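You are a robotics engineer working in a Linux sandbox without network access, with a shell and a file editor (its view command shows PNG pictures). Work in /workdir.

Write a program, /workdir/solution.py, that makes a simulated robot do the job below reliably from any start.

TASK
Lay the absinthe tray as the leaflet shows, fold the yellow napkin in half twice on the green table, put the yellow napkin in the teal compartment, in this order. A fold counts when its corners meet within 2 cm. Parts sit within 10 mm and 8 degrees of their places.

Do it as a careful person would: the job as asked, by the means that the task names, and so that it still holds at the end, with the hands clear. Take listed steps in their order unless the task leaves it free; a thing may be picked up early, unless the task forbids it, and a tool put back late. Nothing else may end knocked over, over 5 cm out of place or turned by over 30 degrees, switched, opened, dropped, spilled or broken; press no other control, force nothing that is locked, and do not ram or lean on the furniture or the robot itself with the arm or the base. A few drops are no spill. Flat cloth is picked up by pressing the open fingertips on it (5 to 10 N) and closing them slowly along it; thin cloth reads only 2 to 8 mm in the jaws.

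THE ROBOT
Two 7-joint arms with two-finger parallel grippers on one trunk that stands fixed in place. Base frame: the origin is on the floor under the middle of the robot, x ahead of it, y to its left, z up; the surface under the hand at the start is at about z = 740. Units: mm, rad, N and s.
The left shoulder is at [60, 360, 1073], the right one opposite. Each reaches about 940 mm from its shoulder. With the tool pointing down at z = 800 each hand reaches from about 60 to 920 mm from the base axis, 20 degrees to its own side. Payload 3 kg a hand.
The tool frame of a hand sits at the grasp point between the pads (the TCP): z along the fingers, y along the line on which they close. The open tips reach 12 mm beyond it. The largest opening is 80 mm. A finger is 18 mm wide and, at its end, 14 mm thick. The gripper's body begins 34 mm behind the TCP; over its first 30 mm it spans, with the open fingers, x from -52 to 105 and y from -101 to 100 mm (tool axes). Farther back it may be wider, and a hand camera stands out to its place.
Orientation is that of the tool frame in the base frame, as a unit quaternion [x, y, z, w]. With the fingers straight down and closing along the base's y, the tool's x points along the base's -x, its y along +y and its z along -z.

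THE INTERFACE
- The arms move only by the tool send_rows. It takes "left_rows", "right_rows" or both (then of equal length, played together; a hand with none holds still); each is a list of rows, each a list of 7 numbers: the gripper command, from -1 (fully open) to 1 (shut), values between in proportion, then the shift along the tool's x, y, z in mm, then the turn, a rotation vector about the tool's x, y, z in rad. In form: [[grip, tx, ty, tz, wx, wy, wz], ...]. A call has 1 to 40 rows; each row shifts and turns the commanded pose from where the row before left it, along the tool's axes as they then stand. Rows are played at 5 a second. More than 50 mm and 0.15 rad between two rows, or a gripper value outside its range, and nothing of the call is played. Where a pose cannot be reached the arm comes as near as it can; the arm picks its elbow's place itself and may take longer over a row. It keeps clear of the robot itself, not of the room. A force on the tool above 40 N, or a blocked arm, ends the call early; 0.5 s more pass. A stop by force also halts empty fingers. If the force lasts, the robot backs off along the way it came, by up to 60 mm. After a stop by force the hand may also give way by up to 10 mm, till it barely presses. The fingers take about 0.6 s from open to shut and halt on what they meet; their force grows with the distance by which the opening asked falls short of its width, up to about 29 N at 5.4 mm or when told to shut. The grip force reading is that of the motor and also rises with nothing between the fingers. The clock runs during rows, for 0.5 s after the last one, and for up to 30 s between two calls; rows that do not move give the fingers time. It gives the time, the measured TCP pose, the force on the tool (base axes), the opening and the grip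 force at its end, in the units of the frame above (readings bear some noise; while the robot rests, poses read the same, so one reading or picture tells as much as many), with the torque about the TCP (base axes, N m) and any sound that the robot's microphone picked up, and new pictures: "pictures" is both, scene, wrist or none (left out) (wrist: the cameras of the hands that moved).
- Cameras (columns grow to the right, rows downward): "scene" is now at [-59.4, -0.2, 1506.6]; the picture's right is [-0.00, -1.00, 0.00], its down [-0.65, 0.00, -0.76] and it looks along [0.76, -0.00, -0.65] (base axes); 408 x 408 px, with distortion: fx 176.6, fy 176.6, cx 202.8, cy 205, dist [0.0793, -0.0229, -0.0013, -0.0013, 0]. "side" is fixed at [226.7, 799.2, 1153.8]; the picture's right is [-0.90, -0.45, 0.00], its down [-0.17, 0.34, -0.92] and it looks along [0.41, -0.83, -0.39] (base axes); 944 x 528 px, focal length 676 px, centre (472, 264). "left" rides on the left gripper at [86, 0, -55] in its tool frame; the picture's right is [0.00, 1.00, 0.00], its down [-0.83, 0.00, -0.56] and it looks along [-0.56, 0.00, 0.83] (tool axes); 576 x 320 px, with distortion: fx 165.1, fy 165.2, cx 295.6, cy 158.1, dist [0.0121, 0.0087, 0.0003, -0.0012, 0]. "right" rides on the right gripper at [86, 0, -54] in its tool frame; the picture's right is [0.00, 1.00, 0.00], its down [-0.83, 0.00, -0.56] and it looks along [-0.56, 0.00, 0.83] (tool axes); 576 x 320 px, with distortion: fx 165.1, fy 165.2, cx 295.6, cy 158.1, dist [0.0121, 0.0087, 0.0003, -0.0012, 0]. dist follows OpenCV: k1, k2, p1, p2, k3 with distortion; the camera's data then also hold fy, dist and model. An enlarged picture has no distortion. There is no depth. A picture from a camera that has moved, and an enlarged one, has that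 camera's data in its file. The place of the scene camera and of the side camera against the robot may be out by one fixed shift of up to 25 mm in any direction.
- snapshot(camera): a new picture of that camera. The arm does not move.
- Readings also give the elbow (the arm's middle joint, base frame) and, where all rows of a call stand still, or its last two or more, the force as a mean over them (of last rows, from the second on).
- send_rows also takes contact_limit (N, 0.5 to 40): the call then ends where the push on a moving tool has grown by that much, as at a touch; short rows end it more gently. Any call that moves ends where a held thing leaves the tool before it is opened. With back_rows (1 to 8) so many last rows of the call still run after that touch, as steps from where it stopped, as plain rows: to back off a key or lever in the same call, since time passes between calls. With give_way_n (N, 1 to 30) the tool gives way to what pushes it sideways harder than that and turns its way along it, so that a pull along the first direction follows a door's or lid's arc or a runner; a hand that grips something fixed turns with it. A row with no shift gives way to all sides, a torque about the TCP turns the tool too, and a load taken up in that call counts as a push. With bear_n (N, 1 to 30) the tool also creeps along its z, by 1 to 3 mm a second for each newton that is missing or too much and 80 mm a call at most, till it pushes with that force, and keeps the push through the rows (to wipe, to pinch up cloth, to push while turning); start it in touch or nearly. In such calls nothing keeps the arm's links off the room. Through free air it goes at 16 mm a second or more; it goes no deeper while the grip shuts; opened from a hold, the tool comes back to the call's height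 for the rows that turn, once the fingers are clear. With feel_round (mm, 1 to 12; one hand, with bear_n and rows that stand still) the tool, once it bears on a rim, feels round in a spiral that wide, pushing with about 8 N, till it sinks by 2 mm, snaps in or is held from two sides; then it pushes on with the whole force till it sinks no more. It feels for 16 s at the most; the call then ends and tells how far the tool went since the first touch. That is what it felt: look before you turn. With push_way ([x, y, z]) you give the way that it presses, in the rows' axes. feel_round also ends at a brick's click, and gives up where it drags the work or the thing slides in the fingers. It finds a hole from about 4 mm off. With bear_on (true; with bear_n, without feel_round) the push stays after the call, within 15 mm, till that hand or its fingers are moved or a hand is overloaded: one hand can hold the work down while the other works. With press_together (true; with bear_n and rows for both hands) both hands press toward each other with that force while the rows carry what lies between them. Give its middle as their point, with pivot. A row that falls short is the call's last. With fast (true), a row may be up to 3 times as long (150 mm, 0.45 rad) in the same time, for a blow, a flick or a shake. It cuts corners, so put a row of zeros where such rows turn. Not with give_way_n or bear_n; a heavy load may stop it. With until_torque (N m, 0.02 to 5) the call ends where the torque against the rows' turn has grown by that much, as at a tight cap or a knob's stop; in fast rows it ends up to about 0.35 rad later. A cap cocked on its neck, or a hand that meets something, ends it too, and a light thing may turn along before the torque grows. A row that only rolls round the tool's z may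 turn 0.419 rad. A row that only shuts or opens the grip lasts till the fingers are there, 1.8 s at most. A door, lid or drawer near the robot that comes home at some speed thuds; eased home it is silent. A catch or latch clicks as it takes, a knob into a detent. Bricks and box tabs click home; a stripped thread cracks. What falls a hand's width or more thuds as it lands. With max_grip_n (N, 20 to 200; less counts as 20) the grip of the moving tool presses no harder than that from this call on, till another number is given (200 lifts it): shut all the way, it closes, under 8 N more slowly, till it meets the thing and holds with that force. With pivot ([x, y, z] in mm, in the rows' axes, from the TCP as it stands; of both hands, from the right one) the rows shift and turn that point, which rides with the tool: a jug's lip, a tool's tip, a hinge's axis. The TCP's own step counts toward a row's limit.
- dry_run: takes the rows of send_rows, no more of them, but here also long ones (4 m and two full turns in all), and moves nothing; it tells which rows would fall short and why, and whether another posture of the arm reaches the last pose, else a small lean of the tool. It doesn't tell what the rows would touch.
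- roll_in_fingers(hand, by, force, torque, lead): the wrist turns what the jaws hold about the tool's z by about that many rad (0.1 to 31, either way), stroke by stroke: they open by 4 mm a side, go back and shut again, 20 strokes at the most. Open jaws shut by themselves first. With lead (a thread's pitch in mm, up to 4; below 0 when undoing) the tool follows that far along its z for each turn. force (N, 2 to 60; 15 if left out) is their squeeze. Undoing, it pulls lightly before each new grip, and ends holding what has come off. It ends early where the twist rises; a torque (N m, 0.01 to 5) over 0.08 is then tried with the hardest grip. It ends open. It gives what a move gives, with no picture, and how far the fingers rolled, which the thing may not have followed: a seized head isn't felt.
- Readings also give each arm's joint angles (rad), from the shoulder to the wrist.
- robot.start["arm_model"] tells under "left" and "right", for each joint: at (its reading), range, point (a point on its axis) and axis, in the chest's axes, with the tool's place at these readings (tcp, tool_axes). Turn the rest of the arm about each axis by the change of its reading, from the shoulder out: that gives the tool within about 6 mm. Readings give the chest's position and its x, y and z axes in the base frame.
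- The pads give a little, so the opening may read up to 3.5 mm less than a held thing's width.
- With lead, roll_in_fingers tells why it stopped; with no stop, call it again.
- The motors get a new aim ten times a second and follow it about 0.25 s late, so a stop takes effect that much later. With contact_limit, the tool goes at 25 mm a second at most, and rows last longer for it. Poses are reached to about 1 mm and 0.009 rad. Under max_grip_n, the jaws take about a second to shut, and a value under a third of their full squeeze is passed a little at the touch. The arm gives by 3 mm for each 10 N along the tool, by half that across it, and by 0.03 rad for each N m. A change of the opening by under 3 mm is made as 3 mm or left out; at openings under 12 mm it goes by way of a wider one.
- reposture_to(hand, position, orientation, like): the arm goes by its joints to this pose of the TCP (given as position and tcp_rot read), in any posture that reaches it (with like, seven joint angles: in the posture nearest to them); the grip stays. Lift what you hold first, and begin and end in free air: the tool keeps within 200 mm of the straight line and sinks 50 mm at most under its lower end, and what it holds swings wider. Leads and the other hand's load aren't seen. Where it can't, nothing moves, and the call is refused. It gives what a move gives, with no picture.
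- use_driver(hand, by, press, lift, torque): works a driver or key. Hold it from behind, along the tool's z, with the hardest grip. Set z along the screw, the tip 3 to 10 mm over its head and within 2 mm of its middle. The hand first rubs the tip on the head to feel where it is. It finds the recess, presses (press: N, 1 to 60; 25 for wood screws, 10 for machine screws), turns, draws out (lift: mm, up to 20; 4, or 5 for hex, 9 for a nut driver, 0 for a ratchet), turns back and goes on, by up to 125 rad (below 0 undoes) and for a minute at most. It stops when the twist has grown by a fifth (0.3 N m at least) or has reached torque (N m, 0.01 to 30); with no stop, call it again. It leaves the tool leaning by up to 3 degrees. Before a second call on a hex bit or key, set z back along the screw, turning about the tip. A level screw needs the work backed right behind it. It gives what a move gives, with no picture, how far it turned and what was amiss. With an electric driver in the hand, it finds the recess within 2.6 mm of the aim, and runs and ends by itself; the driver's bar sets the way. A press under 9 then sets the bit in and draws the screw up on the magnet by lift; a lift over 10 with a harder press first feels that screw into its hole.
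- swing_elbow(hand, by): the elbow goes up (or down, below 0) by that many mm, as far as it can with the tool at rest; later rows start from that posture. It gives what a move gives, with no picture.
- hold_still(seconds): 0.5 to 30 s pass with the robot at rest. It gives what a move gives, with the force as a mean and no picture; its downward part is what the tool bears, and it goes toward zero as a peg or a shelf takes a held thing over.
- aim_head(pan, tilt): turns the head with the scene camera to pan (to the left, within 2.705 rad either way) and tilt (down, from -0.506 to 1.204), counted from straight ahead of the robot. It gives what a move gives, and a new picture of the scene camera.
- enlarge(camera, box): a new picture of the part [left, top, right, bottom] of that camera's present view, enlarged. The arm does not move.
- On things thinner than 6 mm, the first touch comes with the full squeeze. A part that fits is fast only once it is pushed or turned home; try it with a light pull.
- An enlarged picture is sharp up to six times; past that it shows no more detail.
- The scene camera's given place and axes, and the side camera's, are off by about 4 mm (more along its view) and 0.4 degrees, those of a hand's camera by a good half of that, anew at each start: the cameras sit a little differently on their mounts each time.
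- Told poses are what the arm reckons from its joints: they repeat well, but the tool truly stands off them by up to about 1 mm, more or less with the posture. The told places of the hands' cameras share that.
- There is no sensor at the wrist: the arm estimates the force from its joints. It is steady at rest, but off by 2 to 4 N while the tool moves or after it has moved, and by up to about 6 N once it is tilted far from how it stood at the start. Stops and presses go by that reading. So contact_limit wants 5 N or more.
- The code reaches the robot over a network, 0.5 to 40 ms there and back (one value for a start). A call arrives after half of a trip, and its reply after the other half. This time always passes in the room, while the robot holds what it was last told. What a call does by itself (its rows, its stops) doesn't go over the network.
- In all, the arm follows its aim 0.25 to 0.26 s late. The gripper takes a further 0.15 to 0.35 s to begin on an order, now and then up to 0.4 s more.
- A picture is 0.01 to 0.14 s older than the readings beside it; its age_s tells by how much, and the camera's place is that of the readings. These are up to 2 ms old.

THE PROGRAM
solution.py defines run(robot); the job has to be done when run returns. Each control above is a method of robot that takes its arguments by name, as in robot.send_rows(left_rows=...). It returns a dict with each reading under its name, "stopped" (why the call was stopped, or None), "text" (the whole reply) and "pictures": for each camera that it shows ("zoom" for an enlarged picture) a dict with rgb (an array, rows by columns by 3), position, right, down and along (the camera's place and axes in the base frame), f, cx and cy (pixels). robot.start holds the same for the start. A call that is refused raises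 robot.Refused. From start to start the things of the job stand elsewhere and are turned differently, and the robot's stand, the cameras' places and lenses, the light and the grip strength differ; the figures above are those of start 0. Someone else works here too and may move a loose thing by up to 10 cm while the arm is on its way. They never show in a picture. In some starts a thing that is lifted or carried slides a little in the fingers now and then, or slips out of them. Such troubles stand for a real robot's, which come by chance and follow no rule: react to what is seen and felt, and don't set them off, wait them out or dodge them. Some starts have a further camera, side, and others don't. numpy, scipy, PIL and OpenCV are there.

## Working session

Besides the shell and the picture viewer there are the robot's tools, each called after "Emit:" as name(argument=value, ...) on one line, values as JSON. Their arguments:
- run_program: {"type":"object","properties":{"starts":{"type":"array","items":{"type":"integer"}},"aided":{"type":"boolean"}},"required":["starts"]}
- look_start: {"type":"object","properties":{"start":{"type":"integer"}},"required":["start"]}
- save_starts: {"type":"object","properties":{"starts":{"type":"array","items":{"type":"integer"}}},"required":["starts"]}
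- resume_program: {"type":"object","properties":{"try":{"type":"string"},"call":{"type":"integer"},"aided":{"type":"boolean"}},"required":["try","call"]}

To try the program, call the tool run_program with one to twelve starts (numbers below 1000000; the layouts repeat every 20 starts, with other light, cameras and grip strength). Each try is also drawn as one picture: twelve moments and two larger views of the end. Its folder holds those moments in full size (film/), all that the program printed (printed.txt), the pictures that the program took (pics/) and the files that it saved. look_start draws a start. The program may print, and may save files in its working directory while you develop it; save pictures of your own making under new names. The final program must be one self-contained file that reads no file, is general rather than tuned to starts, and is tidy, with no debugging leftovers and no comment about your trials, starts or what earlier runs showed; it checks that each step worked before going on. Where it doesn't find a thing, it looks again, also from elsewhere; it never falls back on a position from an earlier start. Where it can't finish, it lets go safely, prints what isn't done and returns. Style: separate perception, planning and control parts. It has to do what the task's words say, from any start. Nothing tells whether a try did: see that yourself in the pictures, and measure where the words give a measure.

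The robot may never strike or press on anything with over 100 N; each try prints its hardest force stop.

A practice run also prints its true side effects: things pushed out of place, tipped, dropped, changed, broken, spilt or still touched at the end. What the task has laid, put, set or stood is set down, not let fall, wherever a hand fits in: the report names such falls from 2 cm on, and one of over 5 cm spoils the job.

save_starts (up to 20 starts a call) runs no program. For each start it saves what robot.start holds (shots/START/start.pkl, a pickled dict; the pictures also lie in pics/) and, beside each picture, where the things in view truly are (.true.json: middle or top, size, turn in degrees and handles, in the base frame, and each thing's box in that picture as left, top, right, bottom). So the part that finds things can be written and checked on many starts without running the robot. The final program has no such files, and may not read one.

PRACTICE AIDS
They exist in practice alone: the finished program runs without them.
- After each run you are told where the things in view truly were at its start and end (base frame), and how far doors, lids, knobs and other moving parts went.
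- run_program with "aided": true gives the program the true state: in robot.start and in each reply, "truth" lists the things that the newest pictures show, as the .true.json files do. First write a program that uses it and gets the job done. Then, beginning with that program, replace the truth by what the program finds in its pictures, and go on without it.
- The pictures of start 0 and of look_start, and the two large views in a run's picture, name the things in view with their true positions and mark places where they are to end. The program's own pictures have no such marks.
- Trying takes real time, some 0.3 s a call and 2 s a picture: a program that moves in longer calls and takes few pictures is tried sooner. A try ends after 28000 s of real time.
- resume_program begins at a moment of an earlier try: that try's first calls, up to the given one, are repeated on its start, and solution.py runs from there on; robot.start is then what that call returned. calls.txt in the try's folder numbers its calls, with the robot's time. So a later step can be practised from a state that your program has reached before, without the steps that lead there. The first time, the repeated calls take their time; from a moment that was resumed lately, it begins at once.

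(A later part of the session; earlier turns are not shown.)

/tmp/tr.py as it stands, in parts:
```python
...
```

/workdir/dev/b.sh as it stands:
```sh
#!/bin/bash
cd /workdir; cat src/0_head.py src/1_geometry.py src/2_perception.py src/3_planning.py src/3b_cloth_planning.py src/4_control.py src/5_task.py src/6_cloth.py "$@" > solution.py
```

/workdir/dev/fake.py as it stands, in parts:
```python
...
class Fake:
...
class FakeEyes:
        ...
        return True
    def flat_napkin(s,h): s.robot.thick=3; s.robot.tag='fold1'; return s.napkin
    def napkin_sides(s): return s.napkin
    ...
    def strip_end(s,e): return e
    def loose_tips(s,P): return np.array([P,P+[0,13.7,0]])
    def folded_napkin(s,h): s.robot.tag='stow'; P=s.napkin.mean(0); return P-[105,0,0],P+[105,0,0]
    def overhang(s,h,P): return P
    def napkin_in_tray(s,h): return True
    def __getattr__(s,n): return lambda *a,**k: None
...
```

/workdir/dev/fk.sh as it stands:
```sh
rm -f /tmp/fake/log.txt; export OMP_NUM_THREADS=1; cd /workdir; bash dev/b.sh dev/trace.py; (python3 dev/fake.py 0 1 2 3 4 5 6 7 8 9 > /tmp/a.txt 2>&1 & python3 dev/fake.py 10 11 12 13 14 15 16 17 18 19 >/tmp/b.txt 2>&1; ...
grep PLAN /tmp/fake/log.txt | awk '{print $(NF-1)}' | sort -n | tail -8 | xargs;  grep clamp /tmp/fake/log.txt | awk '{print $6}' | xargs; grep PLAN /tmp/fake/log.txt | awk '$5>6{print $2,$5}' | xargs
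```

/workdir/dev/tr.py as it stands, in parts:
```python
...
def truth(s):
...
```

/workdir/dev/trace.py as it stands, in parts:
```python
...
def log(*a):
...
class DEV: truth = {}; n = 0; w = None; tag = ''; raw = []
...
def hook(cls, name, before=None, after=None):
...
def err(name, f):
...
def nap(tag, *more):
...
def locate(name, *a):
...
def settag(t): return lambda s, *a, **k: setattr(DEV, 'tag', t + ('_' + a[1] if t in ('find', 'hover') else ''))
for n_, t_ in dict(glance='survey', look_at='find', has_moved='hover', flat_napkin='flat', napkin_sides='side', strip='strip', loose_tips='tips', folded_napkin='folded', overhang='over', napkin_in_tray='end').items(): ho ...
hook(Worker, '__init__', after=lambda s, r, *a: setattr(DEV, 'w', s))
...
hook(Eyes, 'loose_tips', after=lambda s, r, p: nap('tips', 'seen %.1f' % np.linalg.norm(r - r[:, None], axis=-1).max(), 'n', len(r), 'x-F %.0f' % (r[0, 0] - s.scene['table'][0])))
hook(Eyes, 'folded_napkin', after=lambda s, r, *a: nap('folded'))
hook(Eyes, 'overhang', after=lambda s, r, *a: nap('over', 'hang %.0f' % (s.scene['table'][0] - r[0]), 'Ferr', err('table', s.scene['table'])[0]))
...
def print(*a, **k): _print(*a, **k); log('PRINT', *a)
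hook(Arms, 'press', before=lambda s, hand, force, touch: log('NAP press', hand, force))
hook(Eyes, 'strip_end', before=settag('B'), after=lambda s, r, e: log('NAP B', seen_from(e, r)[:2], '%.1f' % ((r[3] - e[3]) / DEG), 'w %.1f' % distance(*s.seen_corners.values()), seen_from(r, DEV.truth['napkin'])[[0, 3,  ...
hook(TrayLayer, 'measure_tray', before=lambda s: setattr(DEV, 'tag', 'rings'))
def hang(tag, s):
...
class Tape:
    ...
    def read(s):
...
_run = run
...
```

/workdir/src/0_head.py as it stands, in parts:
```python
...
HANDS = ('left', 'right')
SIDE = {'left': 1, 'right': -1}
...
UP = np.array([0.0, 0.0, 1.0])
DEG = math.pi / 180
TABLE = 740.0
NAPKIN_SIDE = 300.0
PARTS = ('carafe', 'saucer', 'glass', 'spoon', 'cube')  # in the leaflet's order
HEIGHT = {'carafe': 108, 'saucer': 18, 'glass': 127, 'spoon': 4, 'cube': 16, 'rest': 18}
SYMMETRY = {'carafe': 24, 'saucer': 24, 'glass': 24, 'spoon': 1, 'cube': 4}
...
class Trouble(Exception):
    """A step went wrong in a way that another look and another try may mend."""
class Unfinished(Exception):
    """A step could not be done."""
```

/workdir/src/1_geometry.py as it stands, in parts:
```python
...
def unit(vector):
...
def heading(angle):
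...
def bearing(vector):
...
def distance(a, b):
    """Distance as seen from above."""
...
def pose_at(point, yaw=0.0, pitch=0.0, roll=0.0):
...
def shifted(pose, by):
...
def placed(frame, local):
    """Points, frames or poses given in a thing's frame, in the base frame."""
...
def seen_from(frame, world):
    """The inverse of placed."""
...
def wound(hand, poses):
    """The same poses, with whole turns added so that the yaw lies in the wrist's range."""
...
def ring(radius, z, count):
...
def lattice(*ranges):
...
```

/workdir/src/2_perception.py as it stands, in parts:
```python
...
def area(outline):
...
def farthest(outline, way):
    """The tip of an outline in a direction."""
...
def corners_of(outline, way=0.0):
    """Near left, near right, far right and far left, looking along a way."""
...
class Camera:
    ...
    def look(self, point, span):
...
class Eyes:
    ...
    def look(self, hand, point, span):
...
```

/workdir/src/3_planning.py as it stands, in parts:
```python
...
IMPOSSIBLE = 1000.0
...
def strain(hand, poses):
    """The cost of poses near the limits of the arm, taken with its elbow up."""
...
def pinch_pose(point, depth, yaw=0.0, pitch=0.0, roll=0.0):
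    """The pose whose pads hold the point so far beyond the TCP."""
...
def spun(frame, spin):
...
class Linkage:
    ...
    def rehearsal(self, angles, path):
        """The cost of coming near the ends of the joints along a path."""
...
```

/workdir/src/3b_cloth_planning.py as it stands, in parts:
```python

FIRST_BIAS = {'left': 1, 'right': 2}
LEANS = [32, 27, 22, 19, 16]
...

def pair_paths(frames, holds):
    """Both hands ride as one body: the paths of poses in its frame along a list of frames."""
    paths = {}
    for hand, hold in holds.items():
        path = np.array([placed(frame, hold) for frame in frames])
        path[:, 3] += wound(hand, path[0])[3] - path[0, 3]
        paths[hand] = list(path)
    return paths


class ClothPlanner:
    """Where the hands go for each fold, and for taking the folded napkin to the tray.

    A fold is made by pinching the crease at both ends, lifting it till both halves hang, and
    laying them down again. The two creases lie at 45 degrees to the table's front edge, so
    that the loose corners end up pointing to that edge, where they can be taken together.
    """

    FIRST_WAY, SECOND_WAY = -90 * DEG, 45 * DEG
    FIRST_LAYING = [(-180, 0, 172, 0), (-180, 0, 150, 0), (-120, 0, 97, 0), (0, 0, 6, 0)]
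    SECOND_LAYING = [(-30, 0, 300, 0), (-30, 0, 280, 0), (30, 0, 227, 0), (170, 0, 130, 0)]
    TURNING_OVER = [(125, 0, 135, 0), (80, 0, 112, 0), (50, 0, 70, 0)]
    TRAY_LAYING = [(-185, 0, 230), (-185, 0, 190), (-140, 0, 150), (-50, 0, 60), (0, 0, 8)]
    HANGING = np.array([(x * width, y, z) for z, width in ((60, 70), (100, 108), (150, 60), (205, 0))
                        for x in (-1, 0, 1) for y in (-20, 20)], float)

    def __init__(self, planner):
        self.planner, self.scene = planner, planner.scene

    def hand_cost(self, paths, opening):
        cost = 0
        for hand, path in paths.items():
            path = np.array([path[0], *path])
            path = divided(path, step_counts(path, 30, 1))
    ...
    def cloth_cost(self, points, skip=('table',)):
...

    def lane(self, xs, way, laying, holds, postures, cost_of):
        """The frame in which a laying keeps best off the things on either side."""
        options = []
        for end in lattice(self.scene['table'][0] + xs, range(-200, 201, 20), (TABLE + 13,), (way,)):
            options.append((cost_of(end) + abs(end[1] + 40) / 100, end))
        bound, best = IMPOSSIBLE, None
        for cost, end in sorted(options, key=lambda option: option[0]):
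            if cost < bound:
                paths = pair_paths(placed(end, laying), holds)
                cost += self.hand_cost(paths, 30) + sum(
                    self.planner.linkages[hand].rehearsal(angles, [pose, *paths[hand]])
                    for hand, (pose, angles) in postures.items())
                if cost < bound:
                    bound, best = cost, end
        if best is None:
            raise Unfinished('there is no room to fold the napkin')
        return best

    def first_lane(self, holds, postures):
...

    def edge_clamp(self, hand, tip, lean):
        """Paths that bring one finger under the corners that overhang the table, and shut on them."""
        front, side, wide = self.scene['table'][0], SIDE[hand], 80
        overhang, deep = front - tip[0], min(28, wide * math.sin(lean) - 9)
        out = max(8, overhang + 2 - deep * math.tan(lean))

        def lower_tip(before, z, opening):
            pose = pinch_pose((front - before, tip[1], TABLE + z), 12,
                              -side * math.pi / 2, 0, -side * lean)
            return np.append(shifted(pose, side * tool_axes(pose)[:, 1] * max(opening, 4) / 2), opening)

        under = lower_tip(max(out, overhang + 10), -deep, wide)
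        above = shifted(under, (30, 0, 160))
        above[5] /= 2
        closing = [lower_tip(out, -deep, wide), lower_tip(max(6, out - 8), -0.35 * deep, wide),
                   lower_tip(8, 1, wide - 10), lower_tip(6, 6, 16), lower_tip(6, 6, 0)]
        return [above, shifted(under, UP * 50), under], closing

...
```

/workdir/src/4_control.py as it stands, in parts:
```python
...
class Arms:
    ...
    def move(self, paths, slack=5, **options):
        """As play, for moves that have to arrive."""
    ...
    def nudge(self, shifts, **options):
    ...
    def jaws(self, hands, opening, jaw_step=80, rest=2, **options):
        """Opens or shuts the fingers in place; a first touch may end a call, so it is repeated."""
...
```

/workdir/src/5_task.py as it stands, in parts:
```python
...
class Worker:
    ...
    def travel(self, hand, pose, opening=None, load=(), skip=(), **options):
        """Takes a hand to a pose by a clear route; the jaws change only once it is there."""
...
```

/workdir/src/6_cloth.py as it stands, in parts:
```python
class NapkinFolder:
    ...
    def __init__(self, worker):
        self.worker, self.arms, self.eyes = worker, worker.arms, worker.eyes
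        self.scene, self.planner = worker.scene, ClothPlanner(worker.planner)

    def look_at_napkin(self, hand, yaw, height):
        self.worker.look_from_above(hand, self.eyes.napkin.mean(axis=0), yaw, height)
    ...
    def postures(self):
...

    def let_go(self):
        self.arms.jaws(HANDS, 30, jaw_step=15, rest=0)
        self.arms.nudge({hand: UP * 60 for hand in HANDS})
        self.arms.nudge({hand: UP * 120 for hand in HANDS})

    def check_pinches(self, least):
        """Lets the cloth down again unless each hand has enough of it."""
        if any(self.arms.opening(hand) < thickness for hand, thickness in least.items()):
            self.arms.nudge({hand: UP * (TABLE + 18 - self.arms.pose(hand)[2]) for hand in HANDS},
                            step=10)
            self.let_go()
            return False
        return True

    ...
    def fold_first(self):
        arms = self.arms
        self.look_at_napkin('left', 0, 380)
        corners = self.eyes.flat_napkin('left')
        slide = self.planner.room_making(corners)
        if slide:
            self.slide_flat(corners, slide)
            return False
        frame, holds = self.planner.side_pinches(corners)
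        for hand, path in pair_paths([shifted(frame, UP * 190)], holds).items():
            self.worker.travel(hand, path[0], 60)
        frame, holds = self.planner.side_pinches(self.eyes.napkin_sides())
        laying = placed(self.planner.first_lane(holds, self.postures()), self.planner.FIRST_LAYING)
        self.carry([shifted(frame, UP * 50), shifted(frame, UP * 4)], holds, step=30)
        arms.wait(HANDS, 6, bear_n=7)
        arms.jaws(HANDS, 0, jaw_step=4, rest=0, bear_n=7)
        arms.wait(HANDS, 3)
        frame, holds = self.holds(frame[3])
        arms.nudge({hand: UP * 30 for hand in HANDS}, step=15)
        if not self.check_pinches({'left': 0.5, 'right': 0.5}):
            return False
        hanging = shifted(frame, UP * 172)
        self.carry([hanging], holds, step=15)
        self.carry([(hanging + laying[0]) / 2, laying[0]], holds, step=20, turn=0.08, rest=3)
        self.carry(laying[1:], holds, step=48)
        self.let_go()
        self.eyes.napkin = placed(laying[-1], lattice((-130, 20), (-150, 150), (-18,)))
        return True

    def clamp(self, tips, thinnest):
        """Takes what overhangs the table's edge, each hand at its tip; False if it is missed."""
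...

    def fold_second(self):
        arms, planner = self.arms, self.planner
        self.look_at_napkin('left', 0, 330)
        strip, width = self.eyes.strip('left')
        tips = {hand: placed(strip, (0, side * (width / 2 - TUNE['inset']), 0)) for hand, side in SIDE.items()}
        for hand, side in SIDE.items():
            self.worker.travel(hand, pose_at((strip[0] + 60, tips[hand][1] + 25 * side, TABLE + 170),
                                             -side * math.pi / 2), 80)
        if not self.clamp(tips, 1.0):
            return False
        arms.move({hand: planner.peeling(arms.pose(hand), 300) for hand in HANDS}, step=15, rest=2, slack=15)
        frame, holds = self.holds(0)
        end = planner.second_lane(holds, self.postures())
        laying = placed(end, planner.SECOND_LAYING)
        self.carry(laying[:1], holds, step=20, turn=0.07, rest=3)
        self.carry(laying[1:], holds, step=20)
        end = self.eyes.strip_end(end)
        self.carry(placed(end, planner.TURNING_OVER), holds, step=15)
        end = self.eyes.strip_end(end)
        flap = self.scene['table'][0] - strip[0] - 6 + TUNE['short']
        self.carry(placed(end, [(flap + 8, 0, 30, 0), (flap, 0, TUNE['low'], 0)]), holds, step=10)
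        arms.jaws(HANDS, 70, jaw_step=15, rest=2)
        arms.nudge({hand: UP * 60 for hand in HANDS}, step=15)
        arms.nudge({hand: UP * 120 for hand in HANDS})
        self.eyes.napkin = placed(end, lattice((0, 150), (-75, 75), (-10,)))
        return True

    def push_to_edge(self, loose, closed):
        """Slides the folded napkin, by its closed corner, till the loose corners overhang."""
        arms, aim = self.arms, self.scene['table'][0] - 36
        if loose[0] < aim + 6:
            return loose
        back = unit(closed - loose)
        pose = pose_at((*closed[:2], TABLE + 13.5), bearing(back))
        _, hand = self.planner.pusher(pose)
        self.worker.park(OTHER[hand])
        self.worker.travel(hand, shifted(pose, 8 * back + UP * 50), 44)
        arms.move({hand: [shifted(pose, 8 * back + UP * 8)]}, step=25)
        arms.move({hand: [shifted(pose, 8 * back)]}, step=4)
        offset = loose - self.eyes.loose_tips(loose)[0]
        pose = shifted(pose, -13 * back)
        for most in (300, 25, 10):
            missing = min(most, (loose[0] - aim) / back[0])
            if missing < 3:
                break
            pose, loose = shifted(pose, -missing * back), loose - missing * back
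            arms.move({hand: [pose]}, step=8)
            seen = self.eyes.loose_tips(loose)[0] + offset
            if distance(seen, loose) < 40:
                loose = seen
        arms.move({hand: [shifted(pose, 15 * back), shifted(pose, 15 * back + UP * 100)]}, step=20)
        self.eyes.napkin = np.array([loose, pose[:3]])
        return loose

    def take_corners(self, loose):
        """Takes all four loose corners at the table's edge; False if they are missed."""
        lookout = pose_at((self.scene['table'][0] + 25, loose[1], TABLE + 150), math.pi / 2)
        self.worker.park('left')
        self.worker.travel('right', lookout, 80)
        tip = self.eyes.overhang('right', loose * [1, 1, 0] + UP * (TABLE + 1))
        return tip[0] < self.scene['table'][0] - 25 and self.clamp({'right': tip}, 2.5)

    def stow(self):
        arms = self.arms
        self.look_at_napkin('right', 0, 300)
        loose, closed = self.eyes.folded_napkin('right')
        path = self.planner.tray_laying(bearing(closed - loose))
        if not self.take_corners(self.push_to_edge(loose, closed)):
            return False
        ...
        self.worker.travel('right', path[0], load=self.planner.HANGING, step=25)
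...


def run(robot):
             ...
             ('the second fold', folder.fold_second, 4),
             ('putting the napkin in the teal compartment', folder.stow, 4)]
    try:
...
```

```bash
cd /workdir; python3 - <<'E'
import re
def sub(path, a, b, new):
    s = open(path).read(); i = s.index(a); j = s.index(b, i) if b else len(s)
    open(path, 'w').write(s[:i] + new + s[j:])
P = 'src/2_perception.py'
sub(P, '    def flat_napkin(', '    def loose_tips(', '''    def corner(self, hand, point, way):
        """The napkin's corner that points a given way, from near by."""
        return farthest(self.outline(hand, point, 160), way)

    def measure_edge(self, hand, y):
        """Notes where the table's front edge is."""
        table = self.scene['table']
        view = self.look(hand, np.array([table[0], y, TABLE]), 200)
        self.scene['table'] = locate('table', [view], table, (14, 0), 0).frame

    def lying(self, hand, folds):
        """The outline of the napkin, if it covers what so many folds leave of it."""
        outline = self.outline(hand, self.napkin.mean(axis=0), 440 - 50 * folds)
        share = area(outline) * 2 ** folds / NAPKIN_SIDE ** 2
        if abs(share - 1) > 0.1 + 0.05 * folds:
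            raise Trouble(f'the napkin is not seen lying {FOLDED[folds]}')
        self.napkin = corners_of(outline)
        return outline

    def napkin_sides(self):
        """The corners of the open napkin, each seen by the hand that stands over its side."""
        corners = self.napkin.copy()
        for hand, side in zip(HANDS, ([0, 3], [1, 2])):
            corners[side] = corners_of(self.outline(hand, corners[side].mean(axis=0), 280))[side]
        if np.abs(corners - self.napkin).max() > 12:
            raise Trouble('the napkin has moved')
        return corners

    def strip_end(self, expected):
        """The frame at the far left corner of the once folded napkin, x along that."""
        left, right = (self.corner(hand, placed(expected, (0, y, 2)), expected[3] + turn * DEG)
                       for hand, y, turn in zip(HANDS, (0, -NAPKIN_SIDE / 2), (45, -45)))
        return np.array([*left[:2], TABLE, bearing(left - right) - math.pi / 2])

''')
sub(P, '    def folded_napkin(', '    def napkin_in_tray(', '''    def folded_napkin(self, hand, way):
        """The loose corners, which point about that way, and the closed one, from its sides."""
        outline = self.lying(hand, 2)
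        loose = farthest(outline, way)
        frame = np.append(loose, bearing(outline.mean(axis=0) - loose))
        local = seen_from(frame, outline)
        cuts = [local[np.abs(local[:, 0] - x) < 3, 1] for x in (130, 145, 160)]
        left, right = np.mean([(cut.max(), cut.min()) for cut in cuts], axis=0)
        self.napkin = corners_of(outline, way + 45 * DEG)
        return loose, placed(frame, (145 + (left - right) / 2, (left + right) / 2, 0))

''')
s = open('src/0_head.py').read()
s = s.replace("NAPKIN_SIDE = 300.0\n", "NAPKIN_SIDE = 300.0\nFOLDED = ('open', 'folded once', 'folded twice')\n")
open('src/0_head.py', 'w').write(s)

P = 'src/3b_cloth_planning.py'
sub(P, 'FIRST_BIAS =', 'def pair_paths', '''FIRST_BIAS = {'left': 6, 'right': 4}
LEANS = [27, 22, 19, 16]
TUNE = dict(overhang=25, inset=9, aim=3, gap=6, stretch=1.5)


''')
sub(P, 'class ClothPlanner', '    TRAY_LAYING', '''class ClothPlanner:
    """Where the hands go for each fold, and for taking the folded napkin to the tray.

    For the first fold the crease is pinched at both ends and lifted till both halves hang. They
    are laid down so that one end of the strip overhangs the table's front edge. There both
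    layers can be taken by their faces and folded over. The napkin is then turned and pushed
    till its four corners overhang, and is carried by them, so that they cannot part.
    """

    FIRST_WAY = -90 * DEG
    FIRST_LAYING = [(-180, 0, 172, 0), (-180, 0, 150, 0), (-120, 0, 97, 0), (0, 0, 6, 0)]
    RAISING = [(-240, 75, 10), (-160, 92, 0), (-90, 75, -6)]  # fingertips' x, z and lean
    LOWERING = [(-20, 40, -10), (0, 8, -11)]
    FARTHEST_END = 640  # beyond that the folded napkin could not be turned
    PIVOT = (-156, -42)  # about which it turns, in the frame of its closed corner
''')
sub(P, '    def lane(', '    def edge_clamp(', '''    def first_laying(self, holds, postures):
        """The frames along which the first fold is laid, where all that follows has most room."""
        front, options = self.scene['table'][0], []
        for y in range(-200, 141, 20):
            end = np.array([front + NAPKIN_SIDE / 2 + 1 - TUNE['overhang'], y, TABLE + 13, self.FIRST_WAY])
            cloth = placed(end, lattice(range(-200, 26, 25), range(-155, 156, 31), (-8,)))
            options.append((self.cloth_cost(cloth) + self.later_cost(y + 57) + abs(y + 70) / 100, end))
        bound, best = IMPOSSIBLE, None
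        for cost, end in sorted(options, key=lambda option: option[0]):
            if cost < bound:
                frames = placed(end, self.FIRST_LAYING)
                paths = pair_paths(frames, holds)
                cost += self.hand_cost(paths, 30) + sum(
                    self.planner.linkages[hand].rehearsal(angles, [pose, *paths[hand]])
                    for hand, (pose, angles) in postures.items())
                if cost < bound:
                    bound, best = cost, frames
        if best is None:
            raise Unfinished('there is no room to fold the napkin')
        return best

    def later_cost(self, y):
        """The cost of folding a strip that lies at this y once more, and of turning it."""
        front = self.scene['table'][0]
        corners = lattice((front - 25, front + 275), (y + 72, y - 72), (TABLE,))[[0, 1, 3, 2]]
        end = self.drawn_end(corners)
        folding = self.folding(end, 6, 128, [(-300, 8, 20), *self.RAISING, *self.LOWERING])
        turning = self.turning(end[:3], placed(end, (-150, -150, 0)))
        napkin = turning[-1][:3] + ring(106, -8, 12) - (106, 0, 0)
        return (self.hand_cost(folding, 70) + self.hand_cost({'left': turning}, 44)
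                + self.cloth_cost(napkin))

    def drawn_end(self, corners):
        """The frame to which the strip's far left corner is drawn before it is folded over."""
        near_left, near_right, far_right, far_left = corners
        end = np.array([*far_left[:2], TABLE, bearing(far_left + far_right - near_left - near_right)])
        return placed(end, (min(0, self.FARTHEST_END - end[0]), 0, 0, 0))

    @staticmethod
    def folding(end, inset, spacing, waypoints):
        """Both hands' paths with the near end of the strip, given in the frame of its far end."""
        return {hand: list(wound(hand, placed(end, [
            pinch_pose((x, -inset - spacing * (hand == 'right'), z), 12,
                       -side * math.pi / 2, 0, -side * lean * DEG) for x, z, lean in waypoints])))
                for hand, side in SIDE.items()}

    @staticmethod
    def astride(loose, closed, depth):
        """The pose in which the fingers stand on either side of the closed corner."""
        back = unit(closed - loose)
        return wound('left', pose_at((*(closed - depth * back)[:2], TABLE + 13.5), bearing(back)))

    def turning(self, loose, closed):
        """The arc on which they push it round till the loose corners point to the robot."""
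        angle = bearing(closed - loose)
        pivot = np.append(placed((*closed, angle), (self.PIVOT[0], self.PIVOT[1] * -np.sign(angle), 0)), 0)
        hold = seen_from(pivot, self.astride(loose, closed, 15))
        return [placed(spun(pivot, turn), hold) for turn in np.linspace(0, -angle, 30)]

''')
P = 'src/6_cloth.py'
s = open(P).read()
s = s.replace('''        corners = self.eyes.flat_napkin('left')
''', '''        self.eyes.lying('left', 0)
        corners = self.eyes.napkin
        self.eyes.measure_edge('left', corners[:, 1].mean())
''').replace("placed(self.planner.first_lane(holds, self.postures()), self.planner.FIRST_LAYING)", "self.planner.first_laying(holds, self.postures())")
s = s.replace("worker.scene, ClothPlanner(worker.planner)\n", "worker.scene, ClothPlanner(worker.planner)\n        self.loose_way = 45 * DEG  # in which the corners of the folded napkin point\n")
open(P, 'w').write(s)
sub(P, '    def fold_second(', '    def push_to_edge(', '''    def fold_second(self):
        arms, eyes, planner = self.arms, self.eyes, self.planner
        self.look_at_napkin('left', 0, 330)
        eyes.lying('left', 1)
        tips = {}
        for (hand, side), corner in zip(SIDE.items(), eyes.napkin):
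            lookout = pose_at(corner + (60, 16 * side, 170), -side * math.pi / 2)
            self.worker.travel(hand, lookout, 80)
            tips[hand] = eyes.corner(hand, corner, side * 135 * DEG) - (0, side * TUNE['inset'], 0)
        eyes.measure_edge('left', tips['left'][1] + 60)
        flap = self.scene['table'][0] - tips['left'][0] + 7
        if not self.clamp(tips, 1.0):
            return False
        spacing = distance(*tips.values()) + 2 * TUNE['stretch']
        end = planner.drawn_end(eyes.napkin)
        inset = -seen_from(end, tips['left'])[1] - TUNE['stretch']
        arms.nudge({hand: UP * 15 for hand in HANDS})
        arms.move(planner.folding(end, inset, spacing, planner.RAISING), step=14, rest=1, slack=10)
        end = placed(eyes.strip_end(end), (TUNE['aim'] - flap, 0, 0, 0))
        arms.move(planner.folding(end, TUNE['gap'], spacing, planner.LOWERING), step=10, rest=1, slack=10)
        self.let_go(72)
        eyes.napkin = placed(end, lattice((flap, flap - 150), (0, -150), (3,)))
        return True

    def come_astride(self, loose, closed):
        """Sets the left hand's fingers down behind the closed corner."""
        pose = self.planner.astride(loose, closed, -8)
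        self.worker.travel('left', shifted(pose, UP * 50), 44)
        self.arms.move({'left': [shifted(pose, UP * 8)]}, step=25)
        self.arms.move({'left': [pose]}, step=4)

    def leave_corner(self):
        away = placed(self.arms.pose('left')[:4], (15, 0, 0, 0, 0, 0))
        self.arms.move({'left': [away, shifted(away, UP * 100)]}, step=20)

    def turn_round(self, loose, closed):
        path = self.planner.turning(loose, closed)
        self.come_astride(loose, closed)
        self.arms.move({'left': path[:1]}, step=4)
        self.arms.move({'left': path[1:]}, step=16, slack=10)
        self.leave_corner()
        self.eyes.napkin, self.loose_way = path[-1][None, :3] - (90, 0, 10), math.pi

''')
sub(P, '    def push_to_edge(', '    def take_corners(', '''    def push_to_edge(self, loose, closed):
        """Slides the folded napkin, by its closed corner, till the loose corners overhang."""
        aim = self.scene['table'][0] - 36
        if loose[0] < aim + 6:
            return loose
        self.come_astride(loose, closed)
        offset = loose - self.eyes.loose_tips(loose)[0]
        pose, back = self.planner.astride(loose, closed, 13), unit(closed - loose)
        for most in (400, 25, 10):
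            missing = min(most, (loose[0] - aim) / back[0])
            if missing < 3:
                break
            pose, loose = shifted(pose, -missing * back), loose - missing * back
            self.arms.move({'left': [pose]}, step=8)
            seen = self.eyes.loose_tips(loose)[0] + offset
            if distance(seen, loose) < 40:
                loose = seen
        self.leave_corner()
        self.eyes.napkin = np.array([loose, pose[:3]])
        return loose

''')
s = open(P).read()
s = s.replace('''        tip = self.eyes.overhang('right', loose * [1, 1, 0] + UP * (TABLE + 1))
''', '''        self.eyes.measure_edge('right', loose[1] - 40)
        tip = self.eyes.corner('right', np.array([*loose[:2], TABLE + 1]), math.pi)
''').replace('''        self.look_at_napkin('right', 0, 300)
        loose, closed = self.eyes.folded_napkin('right')
''', '''        self.look_at_napkin('left', 0, 300)
        loose, closed = self.eyes.folded_napkin('left', self.loose_way)
        if abs(bearing(closed - loose)) > 20 * DEG:
            self.turn_round(loose, closed)
            return False
''').replace('''    def let_go(self):
        self.arms.jaws(HANDS, 30, jaw_step=15, rest=0)
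''', '''    def let_go(self, opening):
        self.arms.jaws(HANDS, opening, jaw_step=15, rest=0 if opening < 40 else 2)
''').replace('self.let_go()', 'self.let_go(30)').replace("folder.stow, 4)", "folder.stow, 6)")
open(P, 'w').write(s)

P = 'dev/trace.py'
s = open(P).read()
s = s.replace("flat_napkin='flat', napkin_sides='side', strip='strip', loose_tips='tips', folded_napkin='folded', overhang='over',", "lying='lying', napkin_sides='side', corner='corner', measure_edge='edge', loose_tips='tips',")
s = re.sub(r"hook\(Eyes, 'strip', .*\n", '''def _lying(s, r, hand, folds):
    if folds == 1 and 'napkin' in DEV.truth: log('NAP strip %.2f' % (area(r) / 9e4), 'y %.0f' % s.napkin[:, 1].mean(), seen_from([*s.napkin[3], 0], DEV.truth['napkin'])[[0, 3, 2, 1], :2].round().astype(int), 'hang %.0f' % (DEV.truth['table'][0] - DEV.truth['napkin'][:, 0].min()))
hook(Eyes, 'lying', after=_lying)
hook(Eyes, 'measure_edge', after=lambda s, r, *a: log('NAP edge err', err('table', s.scene['table'])[0]))
''', s)
s = re.sub(r"hook\(Eyes, 'overhang', .*\n", '''hook(Eyes, 'corner', after=lambda s, r, h, p, way: way == math.pi and nap('over', 'hang %.0f' % (s.scene['table'][0] - r[0]), 'y %.0f' % r[1]))\n''', s)
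s = s.replace("after=lambda s, r, *a: nap('folded'))", "after=lambda s, r, *a: nap('folded', 'way %.0f' % (bearing(r[1] - r[0]) / DEG), 'B', seen_from(DEV.B, DEV.truth['napkin'])[[0, 3, 2, 1], :2].round().astype(int) if 'napkin' in DEV.truth and abs(bearing(r[1] - r[0])) > 1 else ''))")
s = re.sub(r"hook\(ClothPlanner, 'lane', .*\n", '''hook(ClothPlanner, 'first_laying', after=lambda s, r, *a: log('LANE F', s.scene['table'][0], r[-1][:2], 'later %.1f' % s.later_cost(r[-1][1] + 57), 'cpu %.1f' % DEV.cpu))\n''', s)
s = s.replace("'w %.1f' % distance(*s.seen_corners.values()), seen_from(r, DEV.truth['napkin'])[[0, 3, 2, 1]].round().astype(int) if 'napkin' in DEV.truth else ''))", "seen_from(r, DEV.truth['napkin'])[[0, 3], :2].round().astype(int) if 'napkin' in DEV.truth else '') or setattr(DEV, 'B', r))")
open(P, 'w').write(s)
E
cat dev/fake.py
```

```text
"""kinematic rehearsal of the whole program with a joint-level arm model"""
import sys,os,pickle,time; sys.path[:0]=['/workdir','/workdir/dev']; os.makedirs('/tmp/fake',exist_ok=True); os.chdir('/tmp/fake')
from solution import *
import solution
from tr import truth
np.set_printoptions(precision=2,suppress=True,linewidth=200)
class Chain:
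    def __init__(s,m): s.at=np.array(m['at']); s.P=np.array(m['point'])+[0,0,1073]; s.A=np.array([unit(a) for a in m['axis']]); s.tcp=np.array(m['tcp'])+[0,0,1073]; s.R=np.array(m['tool_axes']).T; s.range=np.array(m['range'])
    def fk(s,q):
        R=np.eye(3); t=np.zeros(3); P=[];A=[]
        for p,a,Ri in zip(s.P,s.A,Rotation.from_rotvec(s.A*(q-s.at)[:,None]).as_matrix()):
            P.append(R@p+t); A.append(R@a); t=t+R@(p-Ri@p); R=R@Ri
        x=R@s.tcp+t; P=np.array(P); A=np.array(A); s.pts=P
        return x,R@s.R,np.vstack([np.cross(A,x-P).T/1000,A.T])
    def step(s,q,X,RR,n=3):
        for i in range(n):
            x,R,J=s.fk(q); e=np.r_[(X-x)/1000,Rotation.from_matrix(RR@R.T).as_rotvec()]
            d=J.T@np.linalg.solve(J@J.T+1e-4*np.eye(6),e); d*=min(1,.25/max(1e-9,np.abs(d).max())); q=np.clip(q+d,*s.range.T)
        return q
class Refused(Exception): pass
class Fake:
    Refused=Refused
    def __init__(s,k):
        s.start=pickle.load(open(f'/workdir/shots/{k}/start.pkl','rb')); s.T=list(truth(k).values()); s.start['truth']=s.T; s.r=dict(s.start); s.calls=0; s.rows=0; s.rep=0; s.thick=3
        s.C={h:Chain(s.start['arm_model'][h]) for h in HANDS}; s.hist=[]; s.tag=''; s.short=0
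    def put(s,h,q):
        x,R,_=s.C[h].fk(q); s.r[h+'_joint angles']=q; s.r[h+'_position']=x; s.r[h+'_tcp_rot']=Rotation.from_matrix(R).as_quat(); s.r[h+'_elbow']=s.C[h].pts[3]; s.hist.append((s.tag,h,q.copy(),x,s.C[h].pts[3].copy()))
    def send_rows(s,**kw):
        s.calls+=1; s.r['text']=''; s.r['stopped']=None
        for h in HANDS:
            X=np.array(s.r[h+'_position']); R=Rotation.from_quat(s.r[h+'_tcp_rot']); q=np.array(s.r[h+'_joint angles'])
            for row in kw.get(h+'_rows',[]):
                assert np.linalg.norm(row[1:4])<=50 and np.linalg.norm(row[4:])<=.15,row
                for k in range(2):
                    q=s.C[h].step(q,X+R.apply(row[1:4])*(k+1)/2,(R*Rotation.from_rotvec(np.array(row[4:])*(k+1)/2)).as_matrix(),2+k)
                X=X+R.apply(row[1:4]); R=R*Rotation.from_rotvec(row[4:]); s.put(h,q); s.r[h+'_opening']=max(s.thick,40*(1-row[0])); s.rows+=1
                if np.linalg.norm(X-s.r[h+'_position'])>6: s.r['text']='fall short'; s.short+=1; print('   SHORT',s.tag,h,q,X); break
        return dict(s.r)
    def dry_run(s,**kw):
        for h in HANDS:
            X=np.array(s.r[h+'_position']); R=Rotation.from_quat(s.r[h+'_tcp_rot']); q=np.array(s.r[h+'_joint angles'])
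            for row in kw.get(h+'_rows',[]):
                for k in range(8): q=s.C[h].step(q,X+R.apply(row[1:4])*(k+1)/8,(R*Rotation.from_rotvec(np.array(row[4:])*(k+1)/8)).as_matrix(),3)
                X=X+R.apply(row[1:4]); R=R*Rotation.from_rotvec(row[4:])
                if np.linalg.norm(X-s.C[h].fk(q)[0])>2: return dict(text='fall short')
        return dict(text='')
    def reposture_to(s,hand,position,orientation,like):
        s.rep+=1; d=np.abs(np.array(like)-s.r[hand+'_joint angles']).max()
        q0=np.array(s.r[hand+'_joint angles']); q1=s.C[hand].step(np.array(like),np.array(position),Rotation.from_quat(orientation).as_matrix(),10); s.dev=max(getattr(s,'dev',0),np.linalg.norm(s.C[hand].fk((q0+q1)/2)[0]-position))
        if d>1.5: print('   big reposture',s.tag,hand,np.array(s.r[hand+'_joint angles']),np.array(position))
        s.put(hand,s.C[hand].step(np.array(like),np.array(position),Rotation.from_quat(orientation).as_matrix(),30)); return dict(s.r)
class FakeEyes:
    def __init__(s,robot,arms):
        s.robot=robot; s.scene=true_frames(robot.T); s.napkin=s.scene.pop('napkin'); s.scene.pop('napkin_c'); s.arms=arms
        s.scene.setdefault('leaflet',np.array([s.scene['table'][0]+420,0,740,0.])); s.scene.setdefault('rest',placed(s.scene['spoon'],(-19,0,-18,math.pi/2)))
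    def confirm(s,n,*a,**k):
        if n in GRIPS: s.robot.thick=9.1 if n=='spoon' else sum(GRIPS[n][2:])/2; s.robot.tag=n
        return True
    def flat_napkin(s,h): s.robot.thick=3; s.robot.tag='fold1'; return s.napkin
    def napkin_sides(s): return s.napkin
    def strip(s,h): s.robot.tag='fold2'; return np.array([s.scene['table'][0]-26,s.napkin.mean(0)[1],741,0.]),150
    def strip_end(s,e): return e
    def loose_tips(s,P): return np.array([P,P+[0,13.7,0]])
    def folded_napkin(s,h): s.robot.tag='stow'; P=s.napkin.mean(0); return P-[105,0,0],P+[105,0,0]
    def overhang(s,h,P): return P
    def napkin_in_tray(s,h): return True
    def __getattr__(s,n): return lambda *a,**k: None
solution.Eyes=FakeEyes
_p=Worker.persist
def persist(self,step,tries): _p(self,step,min(tries,14))
Worker.persist=persist
if __name__=='__main__':
  for k in (map(int,sys.argv[1:]) if sys.argv[1:] else range(20)):
    r=Fake(k); t=time.time(); solution._run(r); out={}
    for tag,h,q,x,e in r.hist:
        m=np.minimum(q-r.C[h].range[:,0],r.C[h].range[:,1]-q); m[3]+=.2; j=m.argmin()
        if m[j]<out.get(tag,(9,))[0]: out[tag]=(m[j],h[0]+str(j+1))
    print(k,'calls',r.calls,'rows',r.rows,'rep',r.rep,'dev %.0f'%getattr(r,'dev',0),' '.join('%s:%.2f(%s)'%(t_[:8].replace(' ','_'),*v) for t_,v in out.items() if v[0]<.4),'j1/3/5 max',np.abs([h[2][[0,2,4]] for h in r.hist]).max(0),'%.0fs'%(time.time()-t),flush=True)
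    pickle.dump(r.hist,open(f'h{k}.pkl','wb'))
```

```bash
cd /workdir; python3 - <<'E'
s=open('dev/fake.py').read()
i=s.index("    def flat_napkin"); j=s.index("    def napkin_in_tray")
s=s[:i]+'''    def lying(s,h,folds):
        s.robot.thick=3; s.robot.tag='fold%d'%(folds+1)
        if folds: F=s.scene['table'][0]; s.napkin=lattice((F-25,F+278),s.napkin.mean(0)[1]+np.array([72,-72]),(741,))[[0,1,3,2]]; log('lane y',s.napkin.mean(0)[1])
    def napkin_sides(s): return s.napkin
    def corner(s,h,P,way): return P
    def strip_end(s,e): return e
    def loose_tips(s,P): return np.array([P,P+[0,13.7,0]])
    def folded_napkin(s,h,way): s.robot.tag='stow' if way>2 else 'turn'; P=s.napkin.mean(0); return P+105*heading(way),P-105*heading(way)
'''+s[j:]
open('dev/fake.py','w').write(s)
E
bash dev/fk.sh; grep -E "LANE" /tmp/fake/log.txt | sed 's/LANE //; s/#.*//' | sort | cut -c1-60
```

```text
0 calls 149 rows 1746 rep 19 dev 7 fold1:0.36(r4) fold2:0.38(r4) stow:0.33(r4) j1/3/5 max [1.2  0.72 1.98] 6s
1 calls 162 rows 1857 rep 22 dev 5 fold1:0.31(r4) fold2:0.33(r4) stow:0.35(r4) j1/3/5 max [1.45 0.7  2.16] 10s
2 calls 122 rows 1542 rep 18 dev 7 saucer:0.37(r6) glass:0.38(l7) spoon:0.39(l7) j1/3/5 max [1.76 1.46 1.97] 6s
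3 calls 136 rows 1695 rep 24 dev 6 carafe:0.37(r4) saucer:0.29(r6) spoon:0.28(l7) fold1:0.35(r4) fold2:0.38(r4) stow:0.38(r4) j1/3/5 max [2.02 1.44 2.05] 11s
4 calls 163 rows 1879 rep 14 dev 6 cube:0.37(r2) stow:0.39(r4) j1/3/5 max [1.2  0.64 2.06] 10s
5 calls 135 rows 1617 rep 14 dev 6  j1/3/5 max [1.24 0.84 1.98] 5s
   SHORT fold2 left [ 1.58  0.73 -1.16  2.32 -2.01 -0.58  1.17] [397.92 119.5  826.82]
Looking again: the left hand fell short
   SHORT fold2 left [ 1.62  0.72 -1.2   2.31 -2.07 -0.58  1.22] [407.76 123.56 841.33]
   SHORT fold2 left [ 1.6   0.71 -1.24  2.31 -2.11 -0.58  1.29] [421.6  148.59 852.01]
   big reposture fold2 left [ 1.63  0.7  -1.29  2.3  -2.16 -0.58  1.33] [ 380.  540. 1050.]
6 calls 159 rows 1991 rep 23 dev 288 fold2:0.00(l6) j1/3/5 max [1.63 1.33 2.17] 13s
Not done: the first fold, the second fold, putting the napkin in the teal compartment (there is no room to fold the napkin)
7 calls 79 rows 782 rep 8 dev 8 carafe:0.38(r4) j1/3/5 max [1.16 0.92 1.1 ] 3s
   SHORT fold2 left [ 1.61  0.81 -1.12  2.22 -1.99 -0.58  1.28] [408.32  79.25 817.78]
Looking again: the left hand fell short
   SHORT fold2 left [ 1.66  0.78 -1.18  2.21 -2.07 -0.58  1.35] [417.92  82.04 841.33]
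   SHORT fold2 left [ 1.61  0.7  -1.3   2.31 -2.18 -0.58  1.44] [432.33 167.38 869.07]
   big reposture fold2 left [ 1.64  0.69 -1.34  2.3  -2.23 -0.58  1.47] [ 380.  540. 1050.]
8 calls 184 rows 2189 rep 21 dev 281 fold2:0.00(l6) j1/3/5 max [1.66 1.34 2.23] 10s
9 calls 144 rows 1716 rep 12 dev 5 fold1:0.36(r4) fold2:0.38(r4) stow:0.38(r4) j1/3/5 max [1.2  0.89 1.98] 11s
Not done: the first fold, the second fold, putting the napkin in the teal compartment (there is no room to fold the napkin)
10 calls 84 rows 848 rep 13 dev 6  j1/3/5 max [1.51 0.89 1.05] 4s
11 calls 163 rows 1936 rep 15 dev 6 cube:0.36(r2) j1/3/5 max [1.22 0.69 2.04] 11s
12 calls 121 rows 1548 rep 32 dev 6 carafe:0.33(r4) spoon:0.36(r2) cube:0.39(r4) fold1:0.35(r4) fold2:0.35(r4) stow:0.16(r7) j1/3/5 max [1.42 0.99 1.97] 7s
13 calls 151 rows 1789 rep 26 dev 6 carafe:0.36(r4) saucer:0.23(r6) spoon:0.38(l7) fold1:0.36(r4) fold2:0.39(r4) stow:0.38(r4) j1/3/5 max [1.88 1.43 1.99] 11s
14 calls 134 rows 1663 rep 22 dev 5 carafe:0.34(r6) saucer:0.39(r7) j1/3/5 max [1.56 1.16 2.05] 6s
   SHORT fold2 left [ 1.62  0.81 -1.13  2.22 -1.98 -0.58  1.27] [408.32  79.25 817.78]
Looking again: the left hand fell short
   SHORT fold2 left [ 1.66  0.79 -1.19  2.21 -2.06 -0.58  1.34] [419.6   82.65 841.33]
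   SHORT fold2 left [ 1.61  0.71 -1.31  2.31 -2.17 -0.58  1.43] [433.74 167.95 869.13]
   big reposture fold2 left [ 1.65  0.7  -1.35  2.3  -2.22 -0.58  1.47] [ 380.  540. 1050.]
15 calls 169 rows 2057 rep 21 dev 281 cube:0.36(r2) fold2:0.00(l6) j1/3/5 max [1.66 1.35 2.22] 10s
16 calls 121 rows 1450 rep 19 dev 7 fold1:0.35(r4) fold2:0.35(r4) j1/3/5 max [1.38 1.06 1.97] 5s
17 calls 142 rows 1668 rep 20 dev 7  j1/3/5 max [1.35 0.85 2.27] 7s
18 calls 148 rows 1763 rep 24 dev 7 spoon:0.39(r4) fold2:0.31(r4) stow:0.34(r4) j1/3/5 max [1.34 0.8  1.99] 10s
19 calls 142 rows 1681 rep 14 dev 6  j1/3/5 max [1.1  0.79 1.97] 6s
3.0 3.0 3.2 3.3 4.6 4.6 4.9 5.3
lean 27 lean 27 lean 27 lean lean 27 27 lean lean 27 27 lean 27 lean 27 lean lean 27 lean 27 lean 27 lean lean 27 lean 27 lean 27 lean lean 27 lean 27 lean 27
saucer 6.1 cube 17.7 spoon 6.1 spoon 9.4 carafe 9.7 cube 12.1 cube 10.0 cube 7.8 cube 7.9 saucer 6.1
F 270.00 [396.,-60.] later 10.1 cpu 0.2 
F 270.00 [396.,-60.] later 3.9 cpu 0.2 
F 320.00 [446.,-60.] later 3.3 cpu 0.2 
F 320.00 [446.,0.] later 13.4 cpu 0.2 
F 370.00 [496.,-60.] later 3.0 cpu 0.2 
F 370.00 [496.,-60.] later 3.0 cpu 0.2 
F 370.00 [496.,-60.] later 7.0 cpu 0.2 
F 370.00 [496.,-80.] later 6.5 cpu 0.2 
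F 420.00 [546.,-60.] later 3.0 cpu 0.2 
F 420.00 [546.,-60.] later 3.0 cpu 0.2 
F 420.00 [546.,-60.] later 3.1 cpu 0.2 
F 420.00 [546.,-80.] later 3.1 cpu 0.2 
F 420.00 [546.,-80.] later 7.5 cpu 0.2 
F 420.00 [546.,20.] later 8.3 cpu 0.2 
F 470.00 [596.,-40.] later 3.1 cpu 0.2 
F 470.00 [596.,-40.] later 3.1 cpu 0.2 
F 470.00 [596.,-40.] later 3.1 cpu 0.3 
F 470.00 [596.,0.] later 4.0 cpu 0.2 
```

```bash
cd /workdir; cat > /tmp/t.py <<'E'
import sys; sys.path[:0]=['/workdir/dev']
from fake import *
def fl(self, holds, postures):
    print({k:v.round(1) for k,v in self.scene.items() if k in ('table','tray','glass','leaflet','rest','carafe')})
    front=self.scene['table'][0]
    for y in range(-160,141,40):
        end = np.array([front + 126, y, TABLE + 13, self.FIRST_WAY]); paths=pair_paths(placed(end,self.FIRST_LAYING),holds)
        corners = lattice((front - 25, front + 275), (y+57 + 72, y+57 - 72), (TABLE,))[[0, 1, 3, 2]]
        e = self.drawn_end(corners)
        folding = self.folding(e, 6, 128, [(-300, 8, 20), *self.RAISING, *self.LOWERING])
        turning = self.turning(e[:3], placed(e, (-150, -150, 0)))
        print(y, 'lay %.0f'%self.hand_cost(paths,30), 'fold %.0f'%self.hand_cost(folding,70), 'turn %.0f'%self.hand_cost({'left':turning},44), 'strain %.0f'%strain('left',np.array(turning)).max(), turning[-1][:2])
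    raise Unfinished('x')
ClothPlanner.first_laying=fl
for k in (7,10,17,18): solution._run(Fake(k))
E
python3 /tmp/t.py
```

```text
{'tray': array([ 583. , -261. ,  740. ,   -0.7]), 'carafe': array([ 695.3, -217. ,  746. ,    5.4]), 'glass': array([ 615.8, -154.9,  751. ,    4.8]), 'table': array([370., 100., 740.,   0.]), 'rest': array([650. , 484. , 740. ,  -0.5]), 'leaflet': array([857.5,  16.7, 740. ,  -0. ])}
-160 lay 6188 fold 9183 turn 11145 strain 1005 [711.61   1.01]
-120 lay 6227 fold 10142 turn 10269 strain 0 [711.61  41.01]
-80 lay 4047 fold 5055 turn 9136 strain 0 [711.61  81.01]
-40 lay 2026 fold 3051 turn 4029 strain 0 [711.61 121.01]
0 lay 1 fold 1014 turn 1007 strain 0 [711.61 161.01]
40 lay 0 fold 1007 turn 0 strain 0 [711.61 201.01]
80 lay 0 fold 1010 turn 0 strain 0 [711.61 241.01]
120 lay 1 fold 2015 turn 0 strain 0 [711.61 281.01]
Not done: the first fold, the second fold, putting the napkin in the teal compartment (x)
{'tray': array([ 535. , -536. ,  740. ,   -1.4]), 'carafe': array([ 647.1, -580.4,  746. ,    0.4]), 'glass': array([ 631.3, -480.7,  751. ,    0.7]), 'table': array([ 270., -100.,  740.,    0.]), 'leaflet': array([ 674.6, -127.4,  740. ,    0. ]), 'rest': array([462.2, 305.1, 740. ,   2.1])}
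-160 lay 4 fold 2016 turn 1010 strain 0 [616.61   1.01]
-120 lay 1 fold 1009 turn 1011 strain 0 [616.61  41.01]
-80 lay 0 fold 5 turn 1011 strain 0 [616.61  81.01]
-40 lay 0 fold 4 turn 1011 strain 0 [616.61 121.01]
0 lay 0 fold 1009 turn 1010 strain 0 [616.61 161.01]
40 lay 0 fold 2016 turn 7 strain 0 [616.61 201.01]
80 lay 0 fold 2024 turn 3 strain 0 [616.61 241.01]
120 lay 1 fold 2032 turn 0 strain 0 [616.61 281.01]
Not done: the first fold, the second fold, putting the napkin in the teal compartment (x)
{'tray': array([ 659. , -206. ,  740. ,    1.3]), 'carafe': array([ 573.1, -121.3,  746. ,    4.7]), 'glass': array([ 548.7, -219.2,  751. ,    4.7]), 'table': array([420., 100., 740.,   0.]), 'rest': array([723. , 497. , 740. ,  -0.5]), 'leaflet': array([840.,   0., 740.,   0.])}
-160 lay 1009 fold 5054 turn 10254 strain 1005 [711.61   1.01]
-120 lay 5 fold 5063 turn 8069 strain 0 [711.61  41.01]
-80 lay 1008 fold 3024 turn 6102 strain 0 [711.61  81.01]
-40 lay 0 fold 1006 turn 5045 strain 0 [711.61 121.01]
0 lay 0 fold 7 turn 2014 strain 0 [711.61 161.01]
40 lay 0 fold 1006 turn 0 strain 0 [711.61 201.01]
80 lay 0 fold 1010 turn 0 strain 0 [711.61 241.01]
120 lay 1 fold 2015 turn 0 strain 0 [711.61 281.01]
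Not done: the first fold, the second fold, putting the napkin in the teal compartment (x)
{'tray': array([ 584. , -408. ,  740. ,   -2.8]), 'carafe': array([ 555.6, -525.2,  746. ,    0.6]), 'glass': array([ 652.1, -495.7,  751. ,    0.6]), 'table': array([320.,   0., 740.,   0.]), 'rest': array([454. , 389. , 740. ,  -0.3]), 'leaflet': array([787.6,  73.9, 740. ,   0.1])}
-160 lay 1 fold 2010 turn 0 strain 0 [666.61   1.01]
-120 lay 0 fold 6 turn 0 strain 0 [666.61  41.01]
-80 lay 0 fold 3 turn 0 strain 0 [666.61  81.01]
-40 lay 0 fold 3 turn 0 strain 0 [666.61 121.01]
0 lay 0 fold 6 turn 0 strain 0 [666.61 161.01]
40 lay 0 fold 2010 turn 0 strain 0 [666.61 201.01]
80 lay 0 fold 2016 turn 0 strain 0 [666.61 241.01]
120 lay 1 fold 2022 turn 0 strain 0 [666.61 281.01]
Not done: the first fold, the second fold, putting the napkin in the teal compartment (x)
```

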